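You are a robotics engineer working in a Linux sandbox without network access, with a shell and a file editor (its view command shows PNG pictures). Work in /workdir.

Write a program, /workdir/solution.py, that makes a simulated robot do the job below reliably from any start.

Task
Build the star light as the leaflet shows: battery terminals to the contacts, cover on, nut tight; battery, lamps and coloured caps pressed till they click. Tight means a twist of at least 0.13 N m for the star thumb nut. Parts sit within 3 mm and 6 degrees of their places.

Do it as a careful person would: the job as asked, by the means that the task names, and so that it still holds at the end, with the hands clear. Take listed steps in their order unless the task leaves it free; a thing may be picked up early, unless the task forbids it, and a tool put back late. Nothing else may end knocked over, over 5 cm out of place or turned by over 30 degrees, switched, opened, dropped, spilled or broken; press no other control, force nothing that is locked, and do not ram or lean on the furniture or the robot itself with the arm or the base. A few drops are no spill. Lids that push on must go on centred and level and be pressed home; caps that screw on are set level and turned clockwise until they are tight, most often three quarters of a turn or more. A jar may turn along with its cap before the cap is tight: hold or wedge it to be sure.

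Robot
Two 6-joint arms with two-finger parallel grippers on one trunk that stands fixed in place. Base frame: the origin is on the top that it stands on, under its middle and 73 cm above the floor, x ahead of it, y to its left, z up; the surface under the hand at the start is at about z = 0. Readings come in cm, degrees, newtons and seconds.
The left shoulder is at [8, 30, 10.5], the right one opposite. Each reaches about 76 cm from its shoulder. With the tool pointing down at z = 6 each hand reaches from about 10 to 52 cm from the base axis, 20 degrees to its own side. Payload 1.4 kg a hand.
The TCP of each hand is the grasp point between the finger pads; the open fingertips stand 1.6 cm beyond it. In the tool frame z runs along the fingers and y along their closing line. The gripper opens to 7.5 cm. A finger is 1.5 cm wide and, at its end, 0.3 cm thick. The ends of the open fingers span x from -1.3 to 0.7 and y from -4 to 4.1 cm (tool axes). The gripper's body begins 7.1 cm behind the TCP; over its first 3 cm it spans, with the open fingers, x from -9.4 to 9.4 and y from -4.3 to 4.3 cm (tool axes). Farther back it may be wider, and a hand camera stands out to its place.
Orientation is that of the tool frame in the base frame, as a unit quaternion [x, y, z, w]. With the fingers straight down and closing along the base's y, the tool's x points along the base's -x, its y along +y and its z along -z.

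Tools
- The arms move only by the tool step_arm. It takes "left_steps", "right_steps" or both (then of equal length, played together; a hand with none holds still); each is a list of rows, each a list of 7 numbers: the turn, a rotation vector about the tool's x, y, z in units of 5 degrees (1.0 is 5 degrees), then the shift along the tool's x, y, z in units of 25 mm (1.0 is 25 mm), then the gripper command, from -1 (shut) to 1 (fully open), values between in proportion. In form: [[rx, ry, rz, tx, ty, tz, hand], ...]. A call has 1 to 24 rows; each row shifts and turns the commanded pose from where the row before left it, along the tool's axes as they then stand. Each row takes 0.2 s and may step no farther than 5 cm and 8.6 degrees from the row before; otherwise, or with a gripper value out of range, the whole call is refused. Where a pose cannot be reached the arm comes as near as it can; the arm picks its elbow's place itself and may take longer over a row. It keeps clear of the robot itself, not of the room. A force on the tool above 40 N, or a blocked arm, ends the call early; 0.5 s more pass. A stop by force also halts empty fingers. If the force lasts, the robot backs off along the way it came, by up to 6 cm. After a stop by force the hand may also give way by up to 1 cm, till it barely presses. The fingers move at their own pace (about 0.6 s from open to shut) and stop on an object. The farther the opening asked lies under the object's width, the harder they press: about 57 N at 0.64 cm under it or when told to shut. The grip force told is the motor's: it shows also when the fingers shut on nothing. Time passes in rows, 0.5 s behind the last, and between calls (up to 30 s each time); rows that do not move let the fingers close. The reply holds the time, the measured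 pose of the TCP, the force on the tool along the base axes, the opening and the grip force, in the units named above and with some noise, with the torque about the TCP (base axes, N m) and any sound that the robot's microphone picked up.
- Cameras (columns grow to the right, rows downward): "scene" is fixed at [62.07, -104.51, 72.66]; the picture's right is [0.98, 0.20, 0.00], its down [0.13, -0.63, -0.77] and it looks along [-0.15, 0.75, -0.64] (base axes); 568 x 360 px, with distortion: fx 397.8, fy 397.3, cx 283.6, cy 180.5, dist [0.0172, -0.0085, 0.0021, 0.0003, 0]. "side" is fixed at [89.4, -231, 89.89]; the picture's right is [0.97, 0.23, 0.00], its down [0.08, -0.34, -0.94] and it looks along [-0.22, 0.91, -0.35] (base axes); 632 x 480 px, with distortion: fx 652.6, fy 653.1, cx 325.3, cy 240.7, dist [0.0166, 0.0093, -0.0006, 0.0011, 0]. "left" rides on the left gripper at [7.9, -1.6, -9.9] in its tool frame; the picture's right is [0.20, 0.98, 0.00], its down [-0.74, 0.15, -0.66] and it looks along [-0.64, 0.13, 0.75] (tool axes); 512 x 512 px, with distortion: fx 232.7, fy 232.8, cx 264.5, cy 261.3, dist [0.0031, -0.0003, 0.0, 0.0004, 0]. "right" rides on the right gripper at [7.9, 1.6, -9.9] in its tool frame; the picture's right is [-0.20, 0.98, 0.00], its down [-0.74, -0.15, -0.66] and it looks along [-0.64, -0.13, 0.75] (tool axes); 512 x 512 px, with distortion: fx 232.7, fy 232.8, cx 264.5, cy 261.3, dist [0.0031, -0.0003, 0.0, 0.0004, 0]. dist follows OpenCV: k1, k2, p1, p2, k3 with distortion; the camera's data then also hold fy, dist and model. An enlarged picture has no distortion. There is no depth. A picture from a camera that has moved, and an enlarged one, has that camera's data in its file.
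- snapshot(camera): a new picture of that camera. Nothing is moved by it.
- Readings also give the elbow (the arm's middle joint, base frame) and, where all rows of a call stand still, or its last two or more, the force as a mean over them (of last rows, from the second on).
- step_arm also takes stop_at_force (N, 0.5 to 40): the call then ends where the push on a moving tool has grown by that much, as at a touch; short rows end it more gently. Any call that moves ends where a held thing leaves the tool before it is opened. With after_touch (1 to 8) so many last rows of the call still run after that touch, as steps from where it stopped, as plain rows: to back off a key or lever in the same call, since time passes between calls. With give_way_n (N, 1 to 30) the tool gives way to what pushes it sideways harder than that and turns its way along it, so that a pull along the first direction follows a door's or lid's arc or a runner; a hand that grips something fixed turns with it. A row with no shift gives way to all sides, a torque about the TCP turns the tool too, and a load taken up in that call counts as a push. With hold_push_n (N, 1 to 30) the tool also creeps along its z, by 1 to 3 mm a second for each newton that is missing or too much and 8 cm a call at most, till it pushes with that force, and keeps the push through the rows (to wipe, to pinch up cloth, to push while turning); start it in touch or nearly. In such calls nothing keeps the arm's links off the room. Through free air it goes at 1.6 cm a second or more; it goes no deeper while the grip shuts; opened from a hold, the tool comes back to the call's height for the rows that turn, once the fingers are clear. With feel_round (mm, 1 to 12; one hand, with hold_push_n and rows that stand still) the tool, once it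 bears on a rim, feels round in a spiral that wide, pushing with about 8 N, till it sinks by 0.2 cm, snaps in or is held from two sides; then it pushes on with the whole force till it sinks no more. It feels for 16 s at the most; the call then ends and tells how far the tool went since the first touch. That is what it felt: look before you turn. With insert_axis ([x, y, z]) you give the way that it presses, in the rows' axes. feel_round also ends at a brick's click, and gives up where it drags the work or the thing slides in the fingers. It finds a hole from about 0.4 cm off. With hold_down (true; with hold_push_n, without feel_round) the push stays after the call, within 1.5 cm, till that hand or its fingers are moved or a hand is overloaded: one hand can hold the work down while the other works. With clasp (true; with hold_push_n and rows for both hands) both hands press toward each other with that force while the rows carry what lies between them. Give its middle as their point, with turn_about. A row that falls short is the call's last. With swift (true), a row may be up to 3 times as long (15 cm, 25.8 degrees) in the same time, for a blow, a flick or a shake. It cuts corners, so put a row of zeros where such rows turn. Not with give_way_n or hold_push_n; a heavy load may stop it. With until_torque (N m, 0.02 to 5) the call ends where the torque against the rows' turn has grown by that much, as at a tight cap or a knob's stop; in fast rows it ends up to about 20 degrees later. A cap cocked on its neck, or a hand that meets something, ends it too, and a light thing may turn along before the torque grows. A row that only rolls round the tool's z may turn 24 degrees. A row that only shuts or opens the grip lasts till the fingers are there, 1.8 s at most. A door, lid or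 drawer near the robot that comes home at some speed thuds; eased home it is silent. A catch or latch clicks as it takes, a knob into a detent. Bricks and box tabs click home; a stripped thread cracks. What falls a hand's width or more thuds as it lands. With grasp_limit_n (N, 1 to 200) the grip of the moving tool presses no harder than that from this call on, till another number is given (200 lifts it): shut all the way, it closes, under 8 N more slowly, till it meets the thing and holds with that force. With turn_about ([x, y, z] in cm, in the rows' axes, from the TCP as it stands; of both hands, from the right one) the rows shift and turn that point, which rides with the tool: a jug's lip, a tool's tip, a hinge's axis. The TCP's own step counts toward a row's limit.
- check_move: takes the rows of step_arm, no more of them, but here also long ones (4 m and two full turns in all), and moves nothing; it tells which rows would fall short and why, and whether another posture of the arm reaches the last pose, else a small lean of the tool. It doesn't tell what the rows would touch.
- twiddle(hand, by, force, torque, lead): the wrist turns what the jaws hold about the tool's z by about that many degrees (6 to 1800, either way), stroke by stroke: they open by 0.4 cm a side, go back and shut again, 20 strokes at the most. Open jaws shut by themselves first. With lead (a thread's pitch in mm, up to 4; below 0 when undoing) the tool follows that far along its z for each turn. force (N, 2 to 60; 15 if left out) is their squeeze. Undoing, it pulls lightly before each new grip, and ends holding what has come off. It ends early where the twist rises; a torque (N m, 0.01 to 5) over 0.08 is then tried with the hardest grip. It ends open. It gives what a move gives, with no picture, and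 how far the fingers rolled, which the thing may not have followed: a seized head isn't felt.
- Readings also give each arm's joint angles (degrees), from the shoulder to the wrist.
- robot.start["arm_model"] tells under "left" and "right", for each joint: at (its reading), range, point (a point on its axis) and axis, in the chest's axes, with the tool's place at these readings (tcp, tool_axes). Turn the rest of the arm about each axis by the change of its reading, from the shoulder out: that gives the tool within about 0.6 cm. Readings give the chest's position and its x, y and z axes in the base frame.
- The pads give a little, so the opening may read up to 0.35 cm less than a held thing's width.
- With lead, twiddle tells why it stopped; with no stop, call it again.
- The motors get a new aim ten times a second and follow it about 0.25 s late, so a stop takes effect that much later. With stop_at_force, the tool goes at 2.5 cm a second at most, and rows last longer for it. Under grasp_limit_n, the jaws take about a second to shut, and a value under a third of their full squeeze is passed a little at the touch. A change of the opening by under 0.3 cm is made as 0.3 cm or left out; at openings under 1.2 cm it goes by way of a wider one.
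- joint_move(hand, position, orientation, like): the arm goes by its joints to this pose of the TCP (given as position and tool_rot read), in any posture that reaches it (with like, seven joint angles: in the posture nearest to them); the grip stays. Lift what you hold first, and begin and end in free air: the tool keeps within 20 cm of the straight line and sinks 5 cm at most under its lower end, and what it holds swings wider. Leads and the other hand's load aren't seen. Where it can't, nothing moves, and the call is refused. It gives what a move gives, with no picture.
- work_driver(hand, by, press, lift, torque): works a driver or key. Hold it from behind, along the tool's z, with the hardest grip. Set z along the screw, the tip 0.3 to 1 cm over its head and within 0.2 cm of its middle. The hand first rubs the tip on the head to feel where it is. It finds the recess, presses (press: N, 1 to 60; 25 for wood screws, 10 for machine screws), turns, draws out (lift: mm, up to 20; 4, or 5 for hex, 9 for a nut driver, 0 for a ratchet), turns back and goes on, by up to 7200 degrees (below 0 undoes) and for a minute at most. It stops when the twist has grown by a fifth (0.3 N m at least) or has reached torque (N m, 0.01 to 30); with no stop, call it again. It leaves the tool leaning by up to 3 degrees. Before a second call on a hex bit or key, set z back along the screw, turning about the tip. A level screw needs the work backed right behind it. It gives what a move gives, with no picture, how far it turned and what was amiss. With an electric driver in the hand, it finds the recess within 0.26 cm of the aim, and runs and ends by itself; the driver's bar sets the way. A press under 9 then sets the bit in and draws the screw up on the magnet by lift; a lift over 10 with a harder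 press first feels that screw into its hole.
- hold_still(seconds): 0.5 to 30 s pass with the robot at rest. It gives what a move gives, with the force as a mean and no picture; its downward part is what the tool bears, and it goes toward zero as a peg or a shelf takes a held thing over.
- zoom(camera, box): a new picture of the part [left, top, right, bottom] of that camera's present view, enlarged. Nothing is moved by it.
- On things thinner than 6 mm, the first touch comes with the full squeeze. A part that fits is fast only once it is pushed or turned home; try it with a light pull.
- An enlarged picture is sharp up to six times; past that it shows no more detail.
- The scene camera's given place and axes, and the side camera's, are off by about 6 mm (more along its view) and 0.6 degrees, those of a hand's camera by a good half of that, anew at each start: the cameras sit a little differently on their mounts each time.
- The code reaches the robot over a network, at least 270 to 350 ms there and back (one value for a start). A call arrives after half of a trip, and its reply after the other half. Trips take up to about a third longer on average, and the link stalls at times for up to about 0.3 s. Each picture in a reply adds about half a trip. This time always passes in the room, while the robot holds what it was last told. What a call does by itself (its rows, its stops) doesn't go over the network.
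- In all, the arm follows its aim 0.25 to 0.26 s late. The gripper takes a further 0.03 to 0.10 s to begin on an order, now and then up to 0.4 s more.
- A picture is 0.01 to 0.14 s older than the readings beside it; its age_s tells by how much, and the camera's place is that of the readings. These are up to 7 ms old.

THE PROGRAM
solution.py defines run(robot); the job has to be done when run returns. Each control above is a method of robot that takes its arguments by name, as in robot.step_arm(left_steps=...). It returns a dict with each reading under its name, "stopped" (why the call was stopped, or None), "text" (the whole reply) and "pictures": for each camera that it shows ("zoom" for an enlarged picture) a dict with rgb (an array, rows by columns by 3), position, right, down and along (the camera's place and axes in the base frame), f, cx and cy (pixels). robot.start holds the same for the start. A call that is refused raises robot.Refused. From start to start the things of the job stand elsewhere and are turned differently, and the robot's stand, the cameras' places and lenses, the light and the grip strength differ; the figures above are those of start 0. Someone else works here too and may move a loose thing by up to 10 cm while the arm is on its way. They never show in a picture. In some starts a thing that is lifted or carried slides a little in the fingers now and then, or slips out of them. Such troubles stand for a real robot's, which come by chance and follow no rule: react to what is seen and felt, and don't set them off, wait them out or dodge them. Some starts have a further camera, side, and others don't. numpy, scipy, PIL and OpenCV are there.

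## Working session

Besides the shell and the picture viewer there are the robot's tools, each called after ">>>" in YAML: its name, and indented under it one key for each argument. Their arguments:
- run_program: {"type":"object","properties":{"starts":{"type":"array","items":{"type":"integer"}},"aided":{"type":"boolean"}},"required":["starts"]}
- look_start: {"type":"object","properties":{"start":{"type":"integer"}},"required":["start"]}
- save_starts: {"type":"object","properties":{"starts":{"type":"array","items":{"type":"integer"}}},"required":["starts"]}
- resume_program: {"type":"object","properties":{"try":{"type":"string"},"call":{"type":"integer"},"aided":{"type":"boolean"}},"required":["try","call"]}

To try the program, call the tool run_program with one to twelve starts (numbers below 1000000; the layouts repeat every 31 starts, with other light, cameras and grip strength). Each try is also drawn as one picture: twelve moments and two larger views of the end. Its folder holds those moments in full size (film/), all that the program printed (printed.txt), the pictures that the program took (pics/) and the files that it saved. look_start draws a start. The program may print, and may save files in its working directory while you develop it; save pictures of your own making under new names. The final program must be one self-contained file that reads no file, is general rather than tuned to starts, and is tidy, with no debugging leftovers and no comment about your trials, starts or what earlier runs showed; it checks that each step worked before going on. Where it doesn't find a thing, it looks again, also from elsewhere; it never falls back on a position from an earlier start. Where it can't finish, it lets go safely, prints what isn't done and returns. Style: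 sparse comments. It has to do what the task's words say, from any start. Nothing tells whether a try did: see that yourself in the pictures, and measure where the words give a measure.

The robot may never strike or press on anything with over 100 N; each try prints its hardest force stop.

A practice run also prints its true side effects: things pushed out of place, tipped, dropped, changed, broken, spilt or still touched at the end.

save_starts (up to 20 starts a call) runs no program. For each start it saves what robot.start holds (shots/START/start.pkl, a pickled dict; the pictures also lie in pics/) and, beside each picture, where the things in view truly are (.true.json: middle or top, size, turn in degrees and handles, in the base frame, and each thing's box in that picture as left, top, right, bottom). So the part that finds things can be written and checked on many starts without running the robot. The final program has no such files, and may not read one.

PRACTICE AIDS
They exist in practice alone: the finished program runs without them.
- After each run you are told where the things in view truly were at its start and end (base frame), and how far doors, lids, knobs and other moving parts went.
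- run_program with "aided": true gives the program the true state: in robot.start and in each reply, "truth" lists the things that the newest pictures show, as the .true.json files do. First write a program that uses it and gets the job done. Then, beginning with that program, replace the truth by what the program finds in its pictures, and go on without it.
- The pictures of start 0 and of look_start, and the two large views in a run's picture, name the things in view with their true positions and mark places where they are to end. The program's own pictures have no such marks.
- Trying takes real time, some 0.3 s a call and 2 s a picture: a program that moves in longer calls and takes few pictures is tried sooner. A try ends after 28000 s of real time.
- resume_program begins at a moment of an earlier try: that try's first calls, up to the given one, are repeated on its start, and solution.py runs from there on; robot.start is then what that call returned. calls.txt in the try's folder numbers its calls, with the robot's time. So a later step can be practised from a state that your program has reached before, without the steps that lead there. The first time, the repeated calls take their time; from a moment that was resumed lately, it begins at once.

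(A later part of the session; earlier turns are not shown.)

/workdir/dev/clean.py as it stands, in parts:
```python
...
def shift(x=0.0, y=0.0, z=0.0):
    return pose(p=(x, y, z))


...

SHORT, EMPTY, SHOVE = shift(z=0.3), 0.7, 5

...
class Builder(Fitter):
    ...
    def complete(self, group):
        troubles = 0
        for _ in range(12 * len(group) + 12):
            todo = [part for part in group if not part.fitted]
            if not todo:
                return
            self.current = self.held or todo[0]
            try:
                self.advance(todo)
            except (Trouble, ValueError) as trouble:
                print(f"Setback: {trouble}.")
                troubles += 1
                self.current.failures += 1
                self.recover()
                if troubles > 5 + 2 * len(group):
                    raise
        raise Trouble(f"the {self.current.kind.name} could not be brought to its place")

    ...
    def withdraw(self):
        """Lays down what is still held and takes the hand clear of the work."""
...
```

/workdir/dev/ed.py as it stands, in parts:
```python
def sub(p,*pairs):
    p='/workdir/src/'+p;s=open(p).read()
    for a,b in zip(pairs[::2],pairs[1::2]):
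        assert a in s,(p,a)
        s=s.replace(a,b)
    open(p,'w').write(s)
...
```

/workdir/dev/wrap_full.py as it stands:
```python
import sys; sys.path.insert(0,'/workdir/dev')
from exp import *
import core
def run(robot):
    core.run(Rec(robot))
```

```bash
cd /workdir && sed -n 900,1460p solution.py
```

```text
        return True

    def add_fingers(self, view):
        fingers, bare = Body(fingertip_solids(self.arm.width), view.hand[0].T), copy.copy(view)
        bare.hand = []
        fit = Fit(fingers, [bare], [KIT], [0.4] * 3 + [1e-3] * 3, view.T, (12, 6, 4, 3), step=2)
        if fit.support > 0.4:
            self.tips.append(unit(apply(inv(view.T) @ fit.T, TIPS)))

    def unpack(self, x):
        x = x * self.SPREAD
        return (x[:6], self.SAG + x[6:12]), self.arm.told_mount @ twist(x[12:18]), self.first @ twist(x[18:])

    def errors(self, x):
        flex, mount, kit = self.unpack(x)
        told, seen, weights = (np.array(column) for column in zip(*self.sights))
        errors = untwist(inv(forward(self.arm.base, bent(told, flex))[0] @ mount) @ kit @ seen)
        tips = (unit(apply(inv(mount), TIPS)) - np.median(self.tips, axis=0)) / (0.002, 0.005, 1) if self.tips else []
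        return np.r_[np.einsum("ni,nij->nj", errors, weights).ravel(), tips, x]


# ------------------------------------------------------------------- parts

# A way to lie: the part's turn, the turnings-over it then needs, and the lean from which it still falls to lie so.
Rest = namedtuple("Rest", "axis angle turns lean", defaults=(0, 0))


class Kind:
    """A sort of part: shape, main colours, ways to lie, the force to hold it with and points to pinch it at."""

    def __init__(self, name, solids, colours, rests, squeeze, spine=(0 * Z,), is_round=True):
        self.name, self.shape, self.colours, self.is_round = name, Body(solids), colours, is_round
        self.rests, self.squeeze, self.spine = [Rest(*rest) for rest in rests], squeeze, np.array(spine)
        self.spins = pose(rot(Z, np.arange(0, 360, 10))) if is_round else np.eye(4)[None]
        self.skin = np.vstack([skin(solid.points, 0.5) for solid in solids])
        self.radius = norm(self.shape.points).max()
        self.grips, self.widths, self.grip_costs = np.zeros((0, 4, 4)), np.zeros(0), np.zeros(0)

    def add_grips(self, closings, depths, heights=(None,), cost=0.0):
        """Tool poses, in the part's frame, that close along a direction.

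        The pads meet it `depth` beyond the TCP, at a height on its z or else where it is widest.
        """
        for closing, (i, height), (j, depth) in itertools.product(closings, enumerate(heights), enumerate(depths)):
            extent = self.shape.points @ closing
            touched = [self.shape.points[np.abs(extent - end) < 0.02].mean(0) for end in (extent.min(), extent.max())]
            middle = np.mean(touched, 0) if height is None else height * Z
            angles = np.r_[0:360:15, 130, 140, 220, 230] if cost == 0 else np.r_[0:360:15]
            angles = angles[:1] if self.is_round and abs(closing[2]) > 0.99 else angles
            frame = swing(Y, closing) if closing[1] > -0.99 else rot(Z, 180)
            self.grips = np.vstack([self.grips, pose(frame @ rot(Y, angles), middle) @ shift(z=-depth)])
            self.widths = np.r_[self.widths, np.full(len(angles), np.ptp(extent))]
            self.grip_costs = np.r_[self.grip_costs, np.full(len(angles), cost + 0.4 * i + 0.8 * j)]
        return self

    def add_places(self, points, tip, hover, entry, inside):
        """Its places on the star and the point of it that leads.

        Then heights over a place: to line up at, where it may first meet a rim, and under which it has gone in.
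        """
        self.places, self.tip = [shift(*point) for point in points], np.array(tip, float)
        self.hover, self.entry, self.inside = hover, entry, inside
        return self

    def lying(self, R, xy, ground):
        """The pose in which the part, turned so, comes to bear on the ground."""
        points = self.skin @ R.T + (*xy, 0)
        return pose(R, (*xy, (lookup(ground, points) - points[:, 2]).max()))

    def yaws(self, rest, step):
        return [0] if self.is_round and rest.angle % 180 == 0 else range(0, 360, step)

    def layings(self, xy, ground, step):
        """Ways to lay it down, the best first: a cost, the pose to let go in and the pose it comes to rest in."""
        ways = [(12 * rest.turns + (3 + abs(lean) / 15) * (lean != 0), rest, lean)
                for rest in self.rests for lean in {0, rest.lean / 2, -rest.lean / 2, rest.lean, -rest.lean}]
        for cost, rest, lean in sorted(ways, key=lambda way: way[0]):
            for yaw in self.yaws(rest._replace(angle=rest.angle + lean), step):
                yield cost, *(self.lying(rot(Z, yaw) @ rot(rest.axis, rest.angle + a), xy, ground) for a in (lean, 0))

    def tools(self, P, grips):
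        """Tool poses for some grips on the part at the pose P: a row for each, a round part spun about its axis."""
        level = np.arctan2(P[2, 1], P[2, 0]) / DEG if self.is_round and abs(P[2, 2]) < 0.97 else 0.0
        return P @ pose(rot(Z, level)) @ self.spins @ grips[:, None]

    def faces(self, closing):
        """For closing directions in the part's frame, the nearest ones along which pads lie flat on it."""
        if self.is_round:
            return np.stack([unit(closing * (1, 1, 0)), np.where(closing < 0, -1, 1) * Z], -2)
        return np.where(closing < 0, -1, 1)[..., None] * np.eye(3)

    def width(self, closing):
        return np.ptp(closing @ self.shape.points.T, axis=-1)

    def settled(self, in_hand, width):
        """The part's pose in the tool's frame once the fingers have closed to this width and turned it to suit."""
        faces = self.faces(in_hand[1, :3])
        face = faces[np.argmin(np.abs(self.width(faces) - 0.1 - width) + angle_between(faces, in_hand[1, :3]) / 60)]
        if abs(self.width(face) - 0.1 - width) > 0.25:
            return in_hand
        return pose(swing(in_hand[:3, :3] @ face, Y) @ in_hand[:3, :3], in_hand[:3, 3])


def askew(directions, axes, angle):
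    return [rot(axis, sign * angle) @ d for d in directions for axis in axes for sign in (1, -1)]


LAMP = (Kind("lamp", lamp_solids(), [COLLAR, CREAM], [(Y, 90), (Y, 0, 0.5)], 32,
             np.outer((0, 0.6, -0.6, 1.1, -1.1), Z))
        .add_grips([Y], [1.15, 1.35], [0.1]).add_grips([Z, -Z], [1.1, 1.3], cost=4)
        .add_grips(askew([Y], [X], 15), [1.15], [0], 4)
        .add_places([(*polar(SOCKET_RING, a), SOCKET_TOP + 0.51) for a in SOCKETS.values()], -1.4 * Z, 2.2, 1.1, 0.7))
NUT = (Kind("nut", nut_solids(), [BRASS, (245, 230, 125), (140, 100, 30)], [(Y, 0, 0, 40), (Y, 90, 1)], 25)
       .add_grips([Y], [1.15, 1.4]).add_grips([Z, -Z], [0.8], cost=3)
       .add_places([(STUD_X, 0, FLOOR + 3.0)], -0.7 * Z, 2.1, 1.0, 0.7))
BATTERY = (Kind("battery", battery_solids(), [NAVY, (100, 145, 190)],
                [(X, 0, 0, 44), (X, 90, 1, 20), (X, -90, 1, 20), (X, 180, 2)], 35, np.outer((0, -1, 1.4), X), False)
           .add_grips([Y, -Y], [1.75, 1.9], [0]).add_grips([X, -X, Z, -Z], [1.2], cost=2)
           .add_places([(-0.93, 0, FLOOR + 0.86)], -0.8 * Z, 1.7, 0.6, 0.33))
COVER = (Kind("cover", cover_solids(), [TEAL], [(X, 0, 0, 50), (X, 90, 1), (X, -90, 1)], 25, np.outer((0, -2, 2), X),
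              False)
         .add_grips([Y, -Y], [1.3, 1.8]).add_grips([Z, -Z], [0.5], cost=2)
         .add_places([(0, 0, FLOOR + 1.15)], (STUD_X, 0, 1), 3.7, 1.1, 0.45))
CAPS = {name: Kind(f"{name} cap", cap_solids(colour), [colour], [(Y, 90, 0, 30), (Y, 0), (Y, 180, 1), (Y, 147, 9)], 20,
                   np.outer((-0.4, 0.7, -1.2, -1.9), Z))
        .add_grips([Y], [0.5, 1.1], [0.1, -0.7, -1.4]).add_grips([Z, -Z], [-0.4], cost=5)
        .add_grips(askew([Y], [X], 15), [0.7], [-0.4], 4)
        .add_places([(*polar(SOCKET_RING, SOCKETS[name]), FLOOR + 2.26)], -2.2 * Z, 3.8, 1.3, 0.8)
        for name, colour in CAP_COLOURS.items()}


class Part:
    def __init__(self, kind):
        self.kind, self.body, self.in_hand, self.last_seen = kind, None, None, None
        self.place, self.fitted, self.searched = None, False, False
        self.failures, self.tries, self.times_laid, self.times_moved, self.bad_grips = 0, 0, 0, 0, []

    def put(self, T):
        flip = rot(X, 180 * (self.kind is NUT and T[2, 2] < 0))
        self.body, self.last_seen, self.searched = self.kind.shape.at(T @ pose(flip)), T[:3, 3], False


def terrain(ground, xy, radius):
    """The usual height under a disc, and the way downhill if there is a step in it."""
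    a = np.arange(40) * 2.4
    around = radius * np.sqrt(np.arange(40) / 39)[:, None] * np.c_[np.cos(a), np.sin(a)]
    heights = lookup(ground, xy + around)
    downhill = unit(np.r_[(heights.mean() - heights) @ around, 0]) if np.ptp(heights) > 0.3 else None
    return float(np.median(heights)), downhill


def is_level(ground, kind, T):
    return terrain(ground, T[:2, 3], kind.radius)[1] is None


def mouth(cap, view, others):
    """How clearly the inner rim shows, by which a cap's open end differs from its dome."""
    places, normals, contrast, origin = outline(cap, view, others, 3)
    if not (inner := origin[:, 0] == 1).any():
        return 0.0
    response = edge_response(view, view.project(places[inner]), normals[inner], contrast[inner], 3, 1)
    return inner.mean() * max(nearest_edges(response, 3)[1].mean() - 0.2, 0)


def rated(fit, kind, views, others):
    body = kind.shape.at(fit.T)
    agreement = np.mean([likeness(body, view, others)[1] for view in views] or 0)
    support = crispness(body, views[0], others) ** 2 if kind is LAMP and views else fit.support
    fit.kind, fit.merit = kind, (support * agreement) ** 0.5
    if kind in CAPS.values() and views:
        fit.merit += mouth(body, views[0], others)
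    return fit


def refit(kind, T, views, others, ground, reaches=(12, 6, 4, 3), spread=0.5, turn=12.0, scale=22, height=0.04):
    """Fits a part that lies on the ground near the pose T."""
    views = [crop for view in views if (crop := view.crop(T[:3, 3], 2 * kind.radius + 5, scale))]
    height, lean = (height, 0.7) if is_level(ground, kind, T) else (0.2, min(turn, 10.0))
    fit = Fit(kind.shape.at(T), views, others, [spread, spread, height, lean, lean, turn],
              reaches=reaches, slack=0.06, step=4, shaded=kind is LAMP)
    return rated(fit, kind, views, others)


def identify(kind, view, point, others, ground):
    """The best of all ways in which a part may lie where the view shows its middle, or that of its main colour."""
    scale, pixel, fits = 31 / kind.radius ** 0.8, view.project(point), []
    level, downhill = terrain(ground, point[:2], kind.radius + 0.3)
    leans = [np.eye(3)] if downhill is None else rot(np.cross(Z, downhill), np.array([0, 20, 48]))
    spots = [0 * Z] + {LAMP: [0.9 * Z], BATTERY: [0.9 * X]}.get(kind, [])
    for rest, lean, spot in itertools.product(kind.rests, leans, spots):
        for yaw in kind.yaws(rest, 30):
            R = lean @ rot(Z, yaw) @ rot(rest.axis, rest.angle)
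            low, seen = level - (kind.skin @ R[2]).min(), R @ spot
            T = kind.lying(R, (view.onto(pixel, low + seen[2])[0] - seen)[:2], ground)
            beside_wall = T[2, 3] > low + 1.5
            T[:3, 3] = view.onto(pixel, (low if beside_wall else min(T[2, 3], low + 0.5)) + seen[2])[0] - seen
            fits.append(refit(kind, T, [view], others, ground, (20, 10, 5, 3), 0.25 * kind.radius + 0.2, 15, scale))
    fits.sort(key=lambda fit: -fit.merit)
    return max((refit(kind, fit.T, [view], others, ground, (10, 5, 4, 3), 0.2, 6, 1.5 * scale) for fit in fits[:6]),
               key=lambda fit: fit.merit)


def between_fingers(kind, start, view, others):
    """Fits a held part near the pose `start`; a big slip is believed only where it shows clearly."""
    pads = view.hand[0].T @ pose(rot(Y, -36), PADS)

    def fitted(T, reaches, sigma, scale):
        crop = view.crop(T[:3, 3], 2 * kind.radius + 4, scale / kind.radius ** 0.7)
        fit = Fit(kind.shape.at(T), [crop], others, sigma, pads, reaches, step=4, shaded=kind is LAMP)
        return rated(fit, kind, [crop], others)

    firm = np.array([0.25, 0.06, 0.04 * kind.radius ** 0.5, 0.6, 1, 0.6])
    fit = fitted(start, (20, 10, 6, 4, 3), firm, 50)
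    if fit.merit < 0.6 and kind is not LAMP:
        turns = [pads @ pose(rot(axis, angle)) @ inv(pads) @ start for axis in (X, Y, Z) for angle in (-25, 25)]
        slipped = max((fitted(T, (24, 12, 6, 4, 3), [0.5, 0.1, 0.3, 7, 15, 7], 35) for T in [start] + turns),
                      key=lambda fit: fit.merit)
        slipped = fitted(slipped.T, (6, 4, 3), 2 * firm, 50)
        fit = slipped if slipped.merit > max(fit.merit + 0.17, 0.45) else fit
    if kind in CAPS.values():
        over = fitted(fit.T @ pose(rot(X, 180), -0.8 * Z), (16, 8, 4, 3), [0.5, 0.1, 0.5, 7, 10, 7], 35)
        fit = over if over.merit > max(fit.merit + 0.04, 0.6) else fit
    return fit


def candidates(view, kinds, others, ground):
    """Patches of the parts' colours that nothing known accounts for: kind and place, likeliest first."""
    coarse = grid(*(np.arange(1.5, n, 4) for n in view.size[::-1])).T[:, ::-1]
    expected = cast([KEEP_OUT] + others + view.hand, view.T[:3, 3], view.rays(coarse))[1]

    def where(*colours):
        mask = np.any([(expected == colour).all(1) for colour in colours], 0).reshape(-1, (view.size[0] + 2) // 4)
        return cv2.resize(mask.astype(np.uint8), tuple(view.size), interpolation=cv2.INTER_NEAREST)

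    def grown(mask):
        return cv2.dilate(mask, np.ones((7, 7))).astype(bool)

    smooth = cv2.GaussianBlur(view.rgb, (0, 0), 1)
    tones, table, found = tone(smooth), where(MAT, WOOD, WHITE, GREY, SLATE) & ~grown(where(GOLD)), []
    as_ground = np.min([misfit(tones, colour, 0.7, 1.2) for colour in (MAT, WOOD, (165, 135, 85), BLACK, WHITE)], 0)
    for kind in kinds:
        off = np.min([misfit(tones, colour, 0.85, 1.3) for colour in kind.colours], 0)
        if kind is LAMP:
            palest = smooth.min(-1)
            pale = cv2.morphologyEx(palest, cv2.MORPH_TOPHAT, np.ones((31, 31)))
            beside_dark = cv2.erode(smooth[..., 0], np.ones((21, 21))) < 175
            mask = (pale > 25) & (palest > 140) & (off < 0.04) & beside_dark & ~grown(where(WHITE, GREY))
            yellow = (smooth[..., 0] + smooth[..., 1]) / 2 - smooth[..., 2]
            on_star = where(WHITE, GREY).astype(bool)
            if on_star.any():
                mask |= on_star & (yellow > np.median(yellow[on_star]) + 16) & (off < 0.04)
            off = 0.1 - pale / 1000
        else:
            mask = off < np.minimum(as_ground, 0.08)
        mask = cv2.morphologyEx(mask.astype(np.uint8) & table, cv2.MORPH_OPEN, np.ones((3, 3)))
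        count, labels, stats, middles = cv2.connectedComponentsWithStats(mask)
        for k in range(1, count):
            point = view.onto(middles[k], BOARD_TOP + kind.radius / 2)[0]
            size = np.log(stats[k, cv2.CC_STAT_AREA] / view.scale(point) ** 2 / (1.3 * kind.radius ** 2))
            longest = stats[k, 2:4].max() / view.scale(point)
            if size > -1.8 and longest < 4 * kind.radius and view.scale(point) > 3.5 and lookup(ground, point) < 5:
                found.append((abs(size) + 30 * off[labels == k].mean() + 3 * (kind is LAMP), kind, point))
< truncated lines 263-284 >
... self.star, self.ground = STAR, np.zeros(CELLS, np.float32)
        self.sag, self.empty_spots, self.trail, self.perches = 0.0, [], [], []
        self.held = self.calibration = self.lookouts = self.stand = None

    def bodies(self, without=None):
        return [part.body for part in self.parts if part.body and part is not without and part is not self.held]

    def scenery(self, without=None):
        return [self.star, BOARD, self.stand] + self.bodies(without)

    def space(self, without=None):
        return Space(self.ground, self.bodies(without))

    def azimuth(self, point):
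        return heading(point - apply(inv(self.arm.kit), self.arm.base))

    def clear(self, q, space, margin):
        """Which of these postures keep the margin, with the load, from all that stands about."""
        arm, good = self.arm, self.arm.leeway(q) > -2.5
        T, gap = arm.tool(q[good]), max(arm.opening, arm.width)
        free = (np.minimum(*space.hand_rooms(T, gap, 0, margin)) > margin) & arm.admits(q[good], gap)
        free &= space.link_room(arm.links(q[good])) > 0
        if self.held:
            free &= space.room(apply(T @ self.held.in_hand, self.held.kind.skin), margin) > margin
        good[good] = free
        return good

    def route(self, start, goal):
        """Up, across and down, as low as is safe."""
        space, up, down = self.space(), self.arm.raised(start, 18), self.arm.raised(goal, 18)

        def across(a, b):
            return np.linspace(a, b, int(effort(a, b) / 1.5) + 2)

        for margin in (1.5, 0.6):
            first = [int(self.clear(path, space, margin).argmax()) for path in (up, down)]
            for extra in (0, 3, 6, 10, 16, 24, 36):
                a, b = up[:first[0] + extra + 1], down[:first[1] + extra + 1]
                if self.clear(middle := across(a[-1], b[-1]), space, margin).all():
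                    return np.vstack([a, middle, b[::-1]])
            for via in self.perches[np.argsort(effort(self.perches, up[-1]) + effort(self.perches, down[-1]))[:40]]:
                if self.clear(middle := np.vstack([across(up[-1], via), across(via, down[-1])]), space, margin).all():
                    return np.vstack([up, middle, down[::-1]])
        return None

    def travel(self, T):
        """Takes a free way to a pose; out of a corner it first goes back along the way it came."""
        arm, back = self.arm, np.array([self.arm.q, *self.trail[::-1]])
        for n in sorted({0, min(1, len(self.trail)), len(self.trail) // 2, len(self.trail)}):
            if (path := self.route(arm.tool(back[n]), T)) is not None:
                self.trail = []
                if stopped := arm.follow(np.vstack([back[1:n], path])):
                    raise Trouble(f"stopped on the way: {stopped}")
                self.trail = path
                return
        raise Trouble("no free way")

    def viewpoints(self, target, distances, steep=50):
        """Free postures from which the hand's camera has the target above the fingers."""
        arm = self.arm
        R = wrist_turns(self.azimuth(target), range(0, 61, 15), range(-48, 49, 16), range(-105, 106, 30))
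        ray = arm.mount[:3, :3] @ unit((0, -0.35, 1))
        R = R[(R @ ray)[:, 2] < -np.sin(steep * DEG)]
        q = arm.joints(np.vstack([pose(R, target - R @ (arm.mount[:3, 3] + d * ray)) for d in distances]))
        q = q[arm.leeway(q) > 3]
        return q[self.clear(q, self.space(), 3.0)]

    def in_sight(self, q, points):
        """For each posture and point, the pixels to a cm at which the camera sees it, or 0."""
        local = apply(inv(self.arm.tool(q) @ self.arm.mount), points)
        u, v = (local[..., k] / np.maximum(local[..., 2], 1e-3) for k in (0, 1))
        free = (np.abs(u) < 0.95) & (v > -1) & (v < -0.15) & (local[..., 2] > 5)
        return free * self.robot.start["pictures"][self.arm.side]["f"] / np.maximum(norm(local), 1)

    def park_other_arm(self):
        """Its fingers may start against something light, which a quick lift would fling away."""
        arm = Arm(self.robot, "left")
        arm.follow(arm.raised(arm.T, 4.5), 0.25)
        lifted = arm.raised(arm.T, 6.5)
        arm.follow(np.vstack([lifted, np.linspace(lifted[-1], (40, 0, 80, 70, 90, 0), 30)]))

    def first_sight_of_kit(self):
        """The kit's rough pose, from a fixed camera or else from the hand's."""
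        arm, fixed = self.arm, [name for name in ("scene", "side") if name in self.robot.start["pictures"]]
        T, support = find_kit(View(self.robot.start["pictures"]["scene"]))
        if support > 0.45:
            return T
        arm.follow(arm.raised(arm.T, 11))
        for q in ((-65, -10, 85, 75, 90, 0), (-20, -10, 70, 80, 50, 100), (15, 0, 65, 80, 50, 100)):
            arm.follow(np.linspace(arm.q, q, 30))
            for name in fixed + [arm.side]:
                T, support = find_kit(View(self.robot.snapshot(camera=name)["pictures"][name]))
                if support > 0.45:
                    return T
        raise Trouble("the star was not found")

    def lay_ground(self):
        self.ground[:], self.stand = 0, STAND.at(inv(self.arm.kit))
        for body in (self.star, BOARD, KEEP_OUT, self.stand):
            stamp(self.ground, body)

    def calibrate(self):
        arm = self.arm
        self.calibration = Calibration(arm, self.first_sight_of_kit())
        self.lay_ground()
        choices = self.perches = self.viewpoints(FLOOR * Z, (27, 34), steep=48)
        taken = []
        for _ in range(min(12, len(choices))):
            novelty = np.min([norm(choices - q) for q in taken], 0) if taken else 0
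            q = choices[np.argmax(novelty - 0.6 * effort(choices, arm.q))]
            self.travel(arm.tool(q))
            taken.append(q)
            self.calibration.add(arm.snapshot())
            if len(self.calibration.sights) >= 6:
                return self.lay_ground()
        raise Trouble("the star was not seen well enough")


# ---------------------------------------------------------------- planning

# Room left beside the part and round the fingers, and what a tight fit costs.
CLEARANCES = ((1.6, 0.6, 0.0), (1.0, 0.4, 1.0), (0.7, 0.2, 3.0), (0.45, 0.0, 7.0))
STAGES = [(-19, -5), (19, -5), (-22, -10), (22, -10), (0, -12), (-25, -3), (26, -3), (-22, 3), (23, 3), (-28, -9),
          (-16, -2), (16, -2), (0, -22), (-8, -21), (8, -21), (16, -21)]


def from_above(T):
    return (T[..., 2, 2] < -0.4) & (np.abs(T[..., 2, 1]) < 0.66)


Grip = namedtuple("Grip", "cost T opening width direct")


class Choice:
    """For each row of tool poses: the best of them, its cost and the opening it allows.

    `dislike` gives an added cost for postures.
    """

    def __init__(self, arm, space, T, widths, wanted=True, dislike=None):
        cost, extra = np.full(T.shape[:2], np.inf), np.zeros(T.shape[:2])
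        at = np.argwhere(from_above(T) & np.reshape(wanted, (-1, 1)))
        q = arm.joints(T[tuple(at.T)])
        leeway = arm.leeway(q)
        at, q, leeway = (a[leeway > 1.5] for a in (at, q, leeway))
        at, q, leeway = (a[space.link_room(arm.links(q)) > 0] for a in (at, q, leeway))
        poses = T[tuple(at.T)]
        base = 6 * np.abs(poses[:, 2, 1]) + 1.5 * (1 + poses[:, 2, 2]) + (np.maximum(18 - leeway, 0) / 9) ** 2
        base += dislike(q) if dislike else effort(q, arm.q) / 300
        for opening, margin, price in CLEARANCES[::-1]:
            body_room, finger_room = space.hand_rooms(poses, widths[at[:, 0]], opening, margin)
            free = (body_room > 0.1) & (finger_room > 0.1) & (widths[at[:, 0]] + opening < FULL_OPEN + 0.3)
            free[free] = arm.admits(q[free], widths[at[free, 0]] + opening)
            at, q, poses, base = at[free], q[free], poses[free], base[free]
            cost[tuple(at.T)], extra[tuple(at.T)] = base + price + 3 * np.maximum(0.9 - body_room[free], 0), opening
        best = np.arange(len(T)), cost.argmin(1)
        self.cost, self.T, self.widths = cost[best], T[best], widths
        self.opening = np.minimum(widths + extra[best], FULL_OPEN)

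    def best(self, more=0.0):
        k = np.argmin(cost := self.cost + more)
        return k, Grip(cost[k], self.T[k], self.opening[k], self.widths[k], False)


def odd_grip(arm, space, kind, P, azimuth, dislike):
    """The best of many less tidy grips, for a part that is hard to get at: askew, or with the very fingertips."""
    R = wrist_turns(azimuth, range(-12, 66, 3), range(-48, 49, 8), range(-112, 113, 7))
    R = R[from_above(R)]
    closing = R[:, :, 1] @ P[:3, :3]
    extent, askance = closing @ kind.shape.points.T, angle_between(kind.faces(closing), closing[:, None]).min(1)
    half_height, best = np.ptp(kind.shape.points @ P[2, :3]) / 2, Grip(np.inf, None, 0, 0, False)
    for (i, rise), (j, point) in itertools.product(enumerate((-0.3, 0, 0.17, 0.33)), enumerate(kind.spine)):
        across = (extent.max(1) + extent.min(1)) / 2 - closing @ point
        tips = apply(P, point) + rise * half_height * Z + across[:, None] * R[:, :, 1]
        price = 8 + askance / 5 + i * (i + 1) / 1.5 + (5 * norm(point) if kind is LAMP else 0.4 * j)
        T = pose(R, tips - R @ TIPS)[:, None]
        choice = Choice(arm, space, T, np.ptp(extent, axis=1), price < best.cost, dislike)
        best = min(best, choice.best(price)[1], key=lambda grip: grip.cost)
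    return best


# ----------------------------------------------------------- finding parts

SPOTS = np.c_[grid(np.arange(-52, 55, 3), np.arange(-33, 24, 3)).T, np.ones(36 * 19)]
SURE = 0.36


class Finder(Bench):
    """Keeps track of where the loose parts lie."""

    def loose(self):
        return [part for part in self.parts if part.body and part.place is None and part is not self.held]

    def missing(self):
        return [part for part in self.parts if not part.body and part is not self.held]

    def close_up(self, kind, point):
        return self.arm.zoom(point, 2 * kind.radius + 5)

    def confirm(self, part):
        """Takes a close look at a part where it was last seen; forgets it if it is gone.

        From a flat angle the look can't follow a big move, but shows how wrong the arm is about the table's height.
        """
        kind, others, T = part.kind, self.scenery(part), part.body.T
        view = self.close_up(kind, part.body.p)
        flat, scale = view.steepness(part.body.p) < 0.6, 40 / kind.radius ** 0.8
        stayed = refit(kind, T, [view], others, self.ground, (16, 8, 4, 3), 0.2, 2.5, scale, 0.25 if flat else 0.04)
        moved = stayed if stayed.merit > 0.75 else identify(kind, view, part.body.p, others, self.ground)
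        fit, part.body = moved if moved.merit > max(stayed.merit + 0.08, SURE - 0.04) else stayed, None
        jumped = norm(fit.T[:3, 3] - T[:3, 3]) > 1.2 or angle_between(fit.T[:3, 2], T[:3, 2]) > 25
        if fit.merit < 0.22 or flat and jumped and fit is not stayed:
            return False
        seen = refit(kind, fit.T, [view], others, self.ground, (6, 4, 3), 0.1, 2, 1.4 * scale).T
        self.sag = seen[2, 3] - T[2, 3] if flat and fit is stayed else 0.0
        part.put(shift(z=-self.sag) @ seen)
        return True

    def examine(self, view, focus=None):
        """Checks the known parts against a picture, and looks closely at what may be a missing or moved one."""
        seen = []
        for part in self.loose():
            others = self.scenery(part)
            near = view.scale(part.body.p) > 5.5 and view.steepness(part.body.p) > 0.4
            if near and likeness(part.body, view, others)[0] > 0.75:
                fit = refit(part.kind, part.body.T, [view], others, self.ground, (10, 5, 3), 0.3, 8, 14)
                if fit.merit > SURE - 0.06 and norm(fit.T[:3, 3] - part.body.p) < 0.7 or self.confirm(part):
                    seen.append(part)
        found, tried = candidates(view, {part.kind for part in self.parts}, self.scenery(), self.ground), []
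        for kind, point in found:
            wanted = any(part.kind is kind for part in self.missing()) or focus is not None and norm(point - focus) < 9
            known = any(norm((point - part.body.p)[:2]) < part.kind.radius for part in self.parts if part.body)
            if not wanted or known or view.steepness(point) < 0.4 or any(norm(point - other) < 1 for other in tried):
                continue
            if identify(kind, view, point, self.scenery(), self.ground).merit < 0.2:
                continue
            tried.append(point)
            close = self.close_up(kind, point)
            fit = max((identify(rival, close, place, self.scenery(), self.ground) for rival, place in found
                       if norm(place - point) < 2.5), key=lambda fit: fit.merit)
            unseen = [part for part in self.missing() + self.loose() if part.kind is fit.kind and part not in seen]
            doubt = 0.025 * sum(norm((point - spot)[:2]) < 1.5 for spot in self.empty_spots)
            if unseen and fit.merit > SURE + doubt + 0.05 * (fit.kind is not LAMP):
                part = min(unseen, key=lambda part: norm(part.body.p - point) if part.body else 0)
                if not part.body or fit.merit > 0.55:
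                    part.put(fit.T)
                    seen.append(part)

    def survey(self, enough, looks=16):
        """Looks round, from ever new places, until `enough` holds."""
        arm, times = self.arm, np.zeros(len(SPOTS))
        if self.lookouts is None:
            targets = [np.array([x, y, 1]) for x in (-34, -22, 0, 22, 36) for y in (-16, -4, 8, 16)]
            self.lookouts = np.vstack([self.viewpoints(target, (22, 27, 33), 42) for target in targets])
        choices = self.lookouts[::len(self.lookouts) // 1500 + 1]
        sight = np.clip((self.in_sight(choices, SPOTS) - 5) / 2, 0, 1)
        steep = unit(apply(arm.tool(choices), arm.mount[:3, 3])[:, None] - SPOTS)[..., 2]
        sight *= np.clip((steep - 0.45) / 0.35, 0, 1)
        for _ in range(looks):
            if enough():
                return
            worth = sum(self.whereabouts(part) for part in self.missing()) * 0.25 ** times
            k = np.argmax(sight @ worth / (150 + effort(choices, arm.q)))
            self.travel(arm.tool(choices[k]))
            view = arm.snapshot()
            if self.star is STAR:
                self.calibration.add(view, self.bodies())
            self.examine(view)
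            times += sight[k]
            sight[effort(choices, choices[k]) < 20] = 0

    @staticmethod
    def whereabouts(part):
        """How likely a missing part is to lie at each spot: first of all near where it was last seen."""
        off_mat = norm(np.maximum(np.abs(SPOTS[:, :2] - (0, 1)) - (34, 16), 0))
        weight = np.where(np.abs(SPOTS[:, 0]) > 15, 1, 0.15) / (1 + (off_mat / 8) ** 3)
        if part.last_seen is not None:
            weight = 0.4 * part.searched * weight + 1 / (1 + (norm((SPOTS - part.last_seen)[:, :2]) / 9) ** 4)
```

```bash
cd /workdir && python3 - <<'E'
import sys; sys.path.insert(0,'/workdir/dev')
from ed import *
sub('j_handle.py','SHORT, EMPTY, SHOVE = shift(z=0.3), 0.7, 5',
 '# The step by which a part is held short of its place, the opening of fingers that hold nothing, a shove\'s length.\nSHORT, EMPTY, SHOVE = shift(z=0.3), 0.7, 5')
sub('l_job.py','''    except (Trouble, ValueError) as trouble:
        print(f"Stopped: {trouble}.")
    finally:
        builder.withdraw()
''','''    except Exception as trouble:
        isinstance(trouble, Trouble) or print(__import__('traceback').format_exc())  #DBG
        print(f"Stopped: {trouble}.")
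    builder.withdraw()
''')
E
python3 build.py && awk 'length>120' dev/clean.py | wc -l && tail -14 dev/clean.py && cp dev/wrap_full.py solution.py
```

```text
0
        if self.held:
            arm.go(shift(z=-arm.T[2, 3]) @ arm.T, stop_at_force=8)
            self.let_go(arm.width + 1)


def run(robot):
    builder = Builder(robot)
    try:
        builder.build()
    except Exception as trouble:
        print(f"Stopped: {trouble}.")
    builder.withdraw()
    left = [part.kind.name for part in builder.parts if not part.fitted]
    print(f"Not fitted: {', '.join(left)}." if left else "The star light is built.")
```

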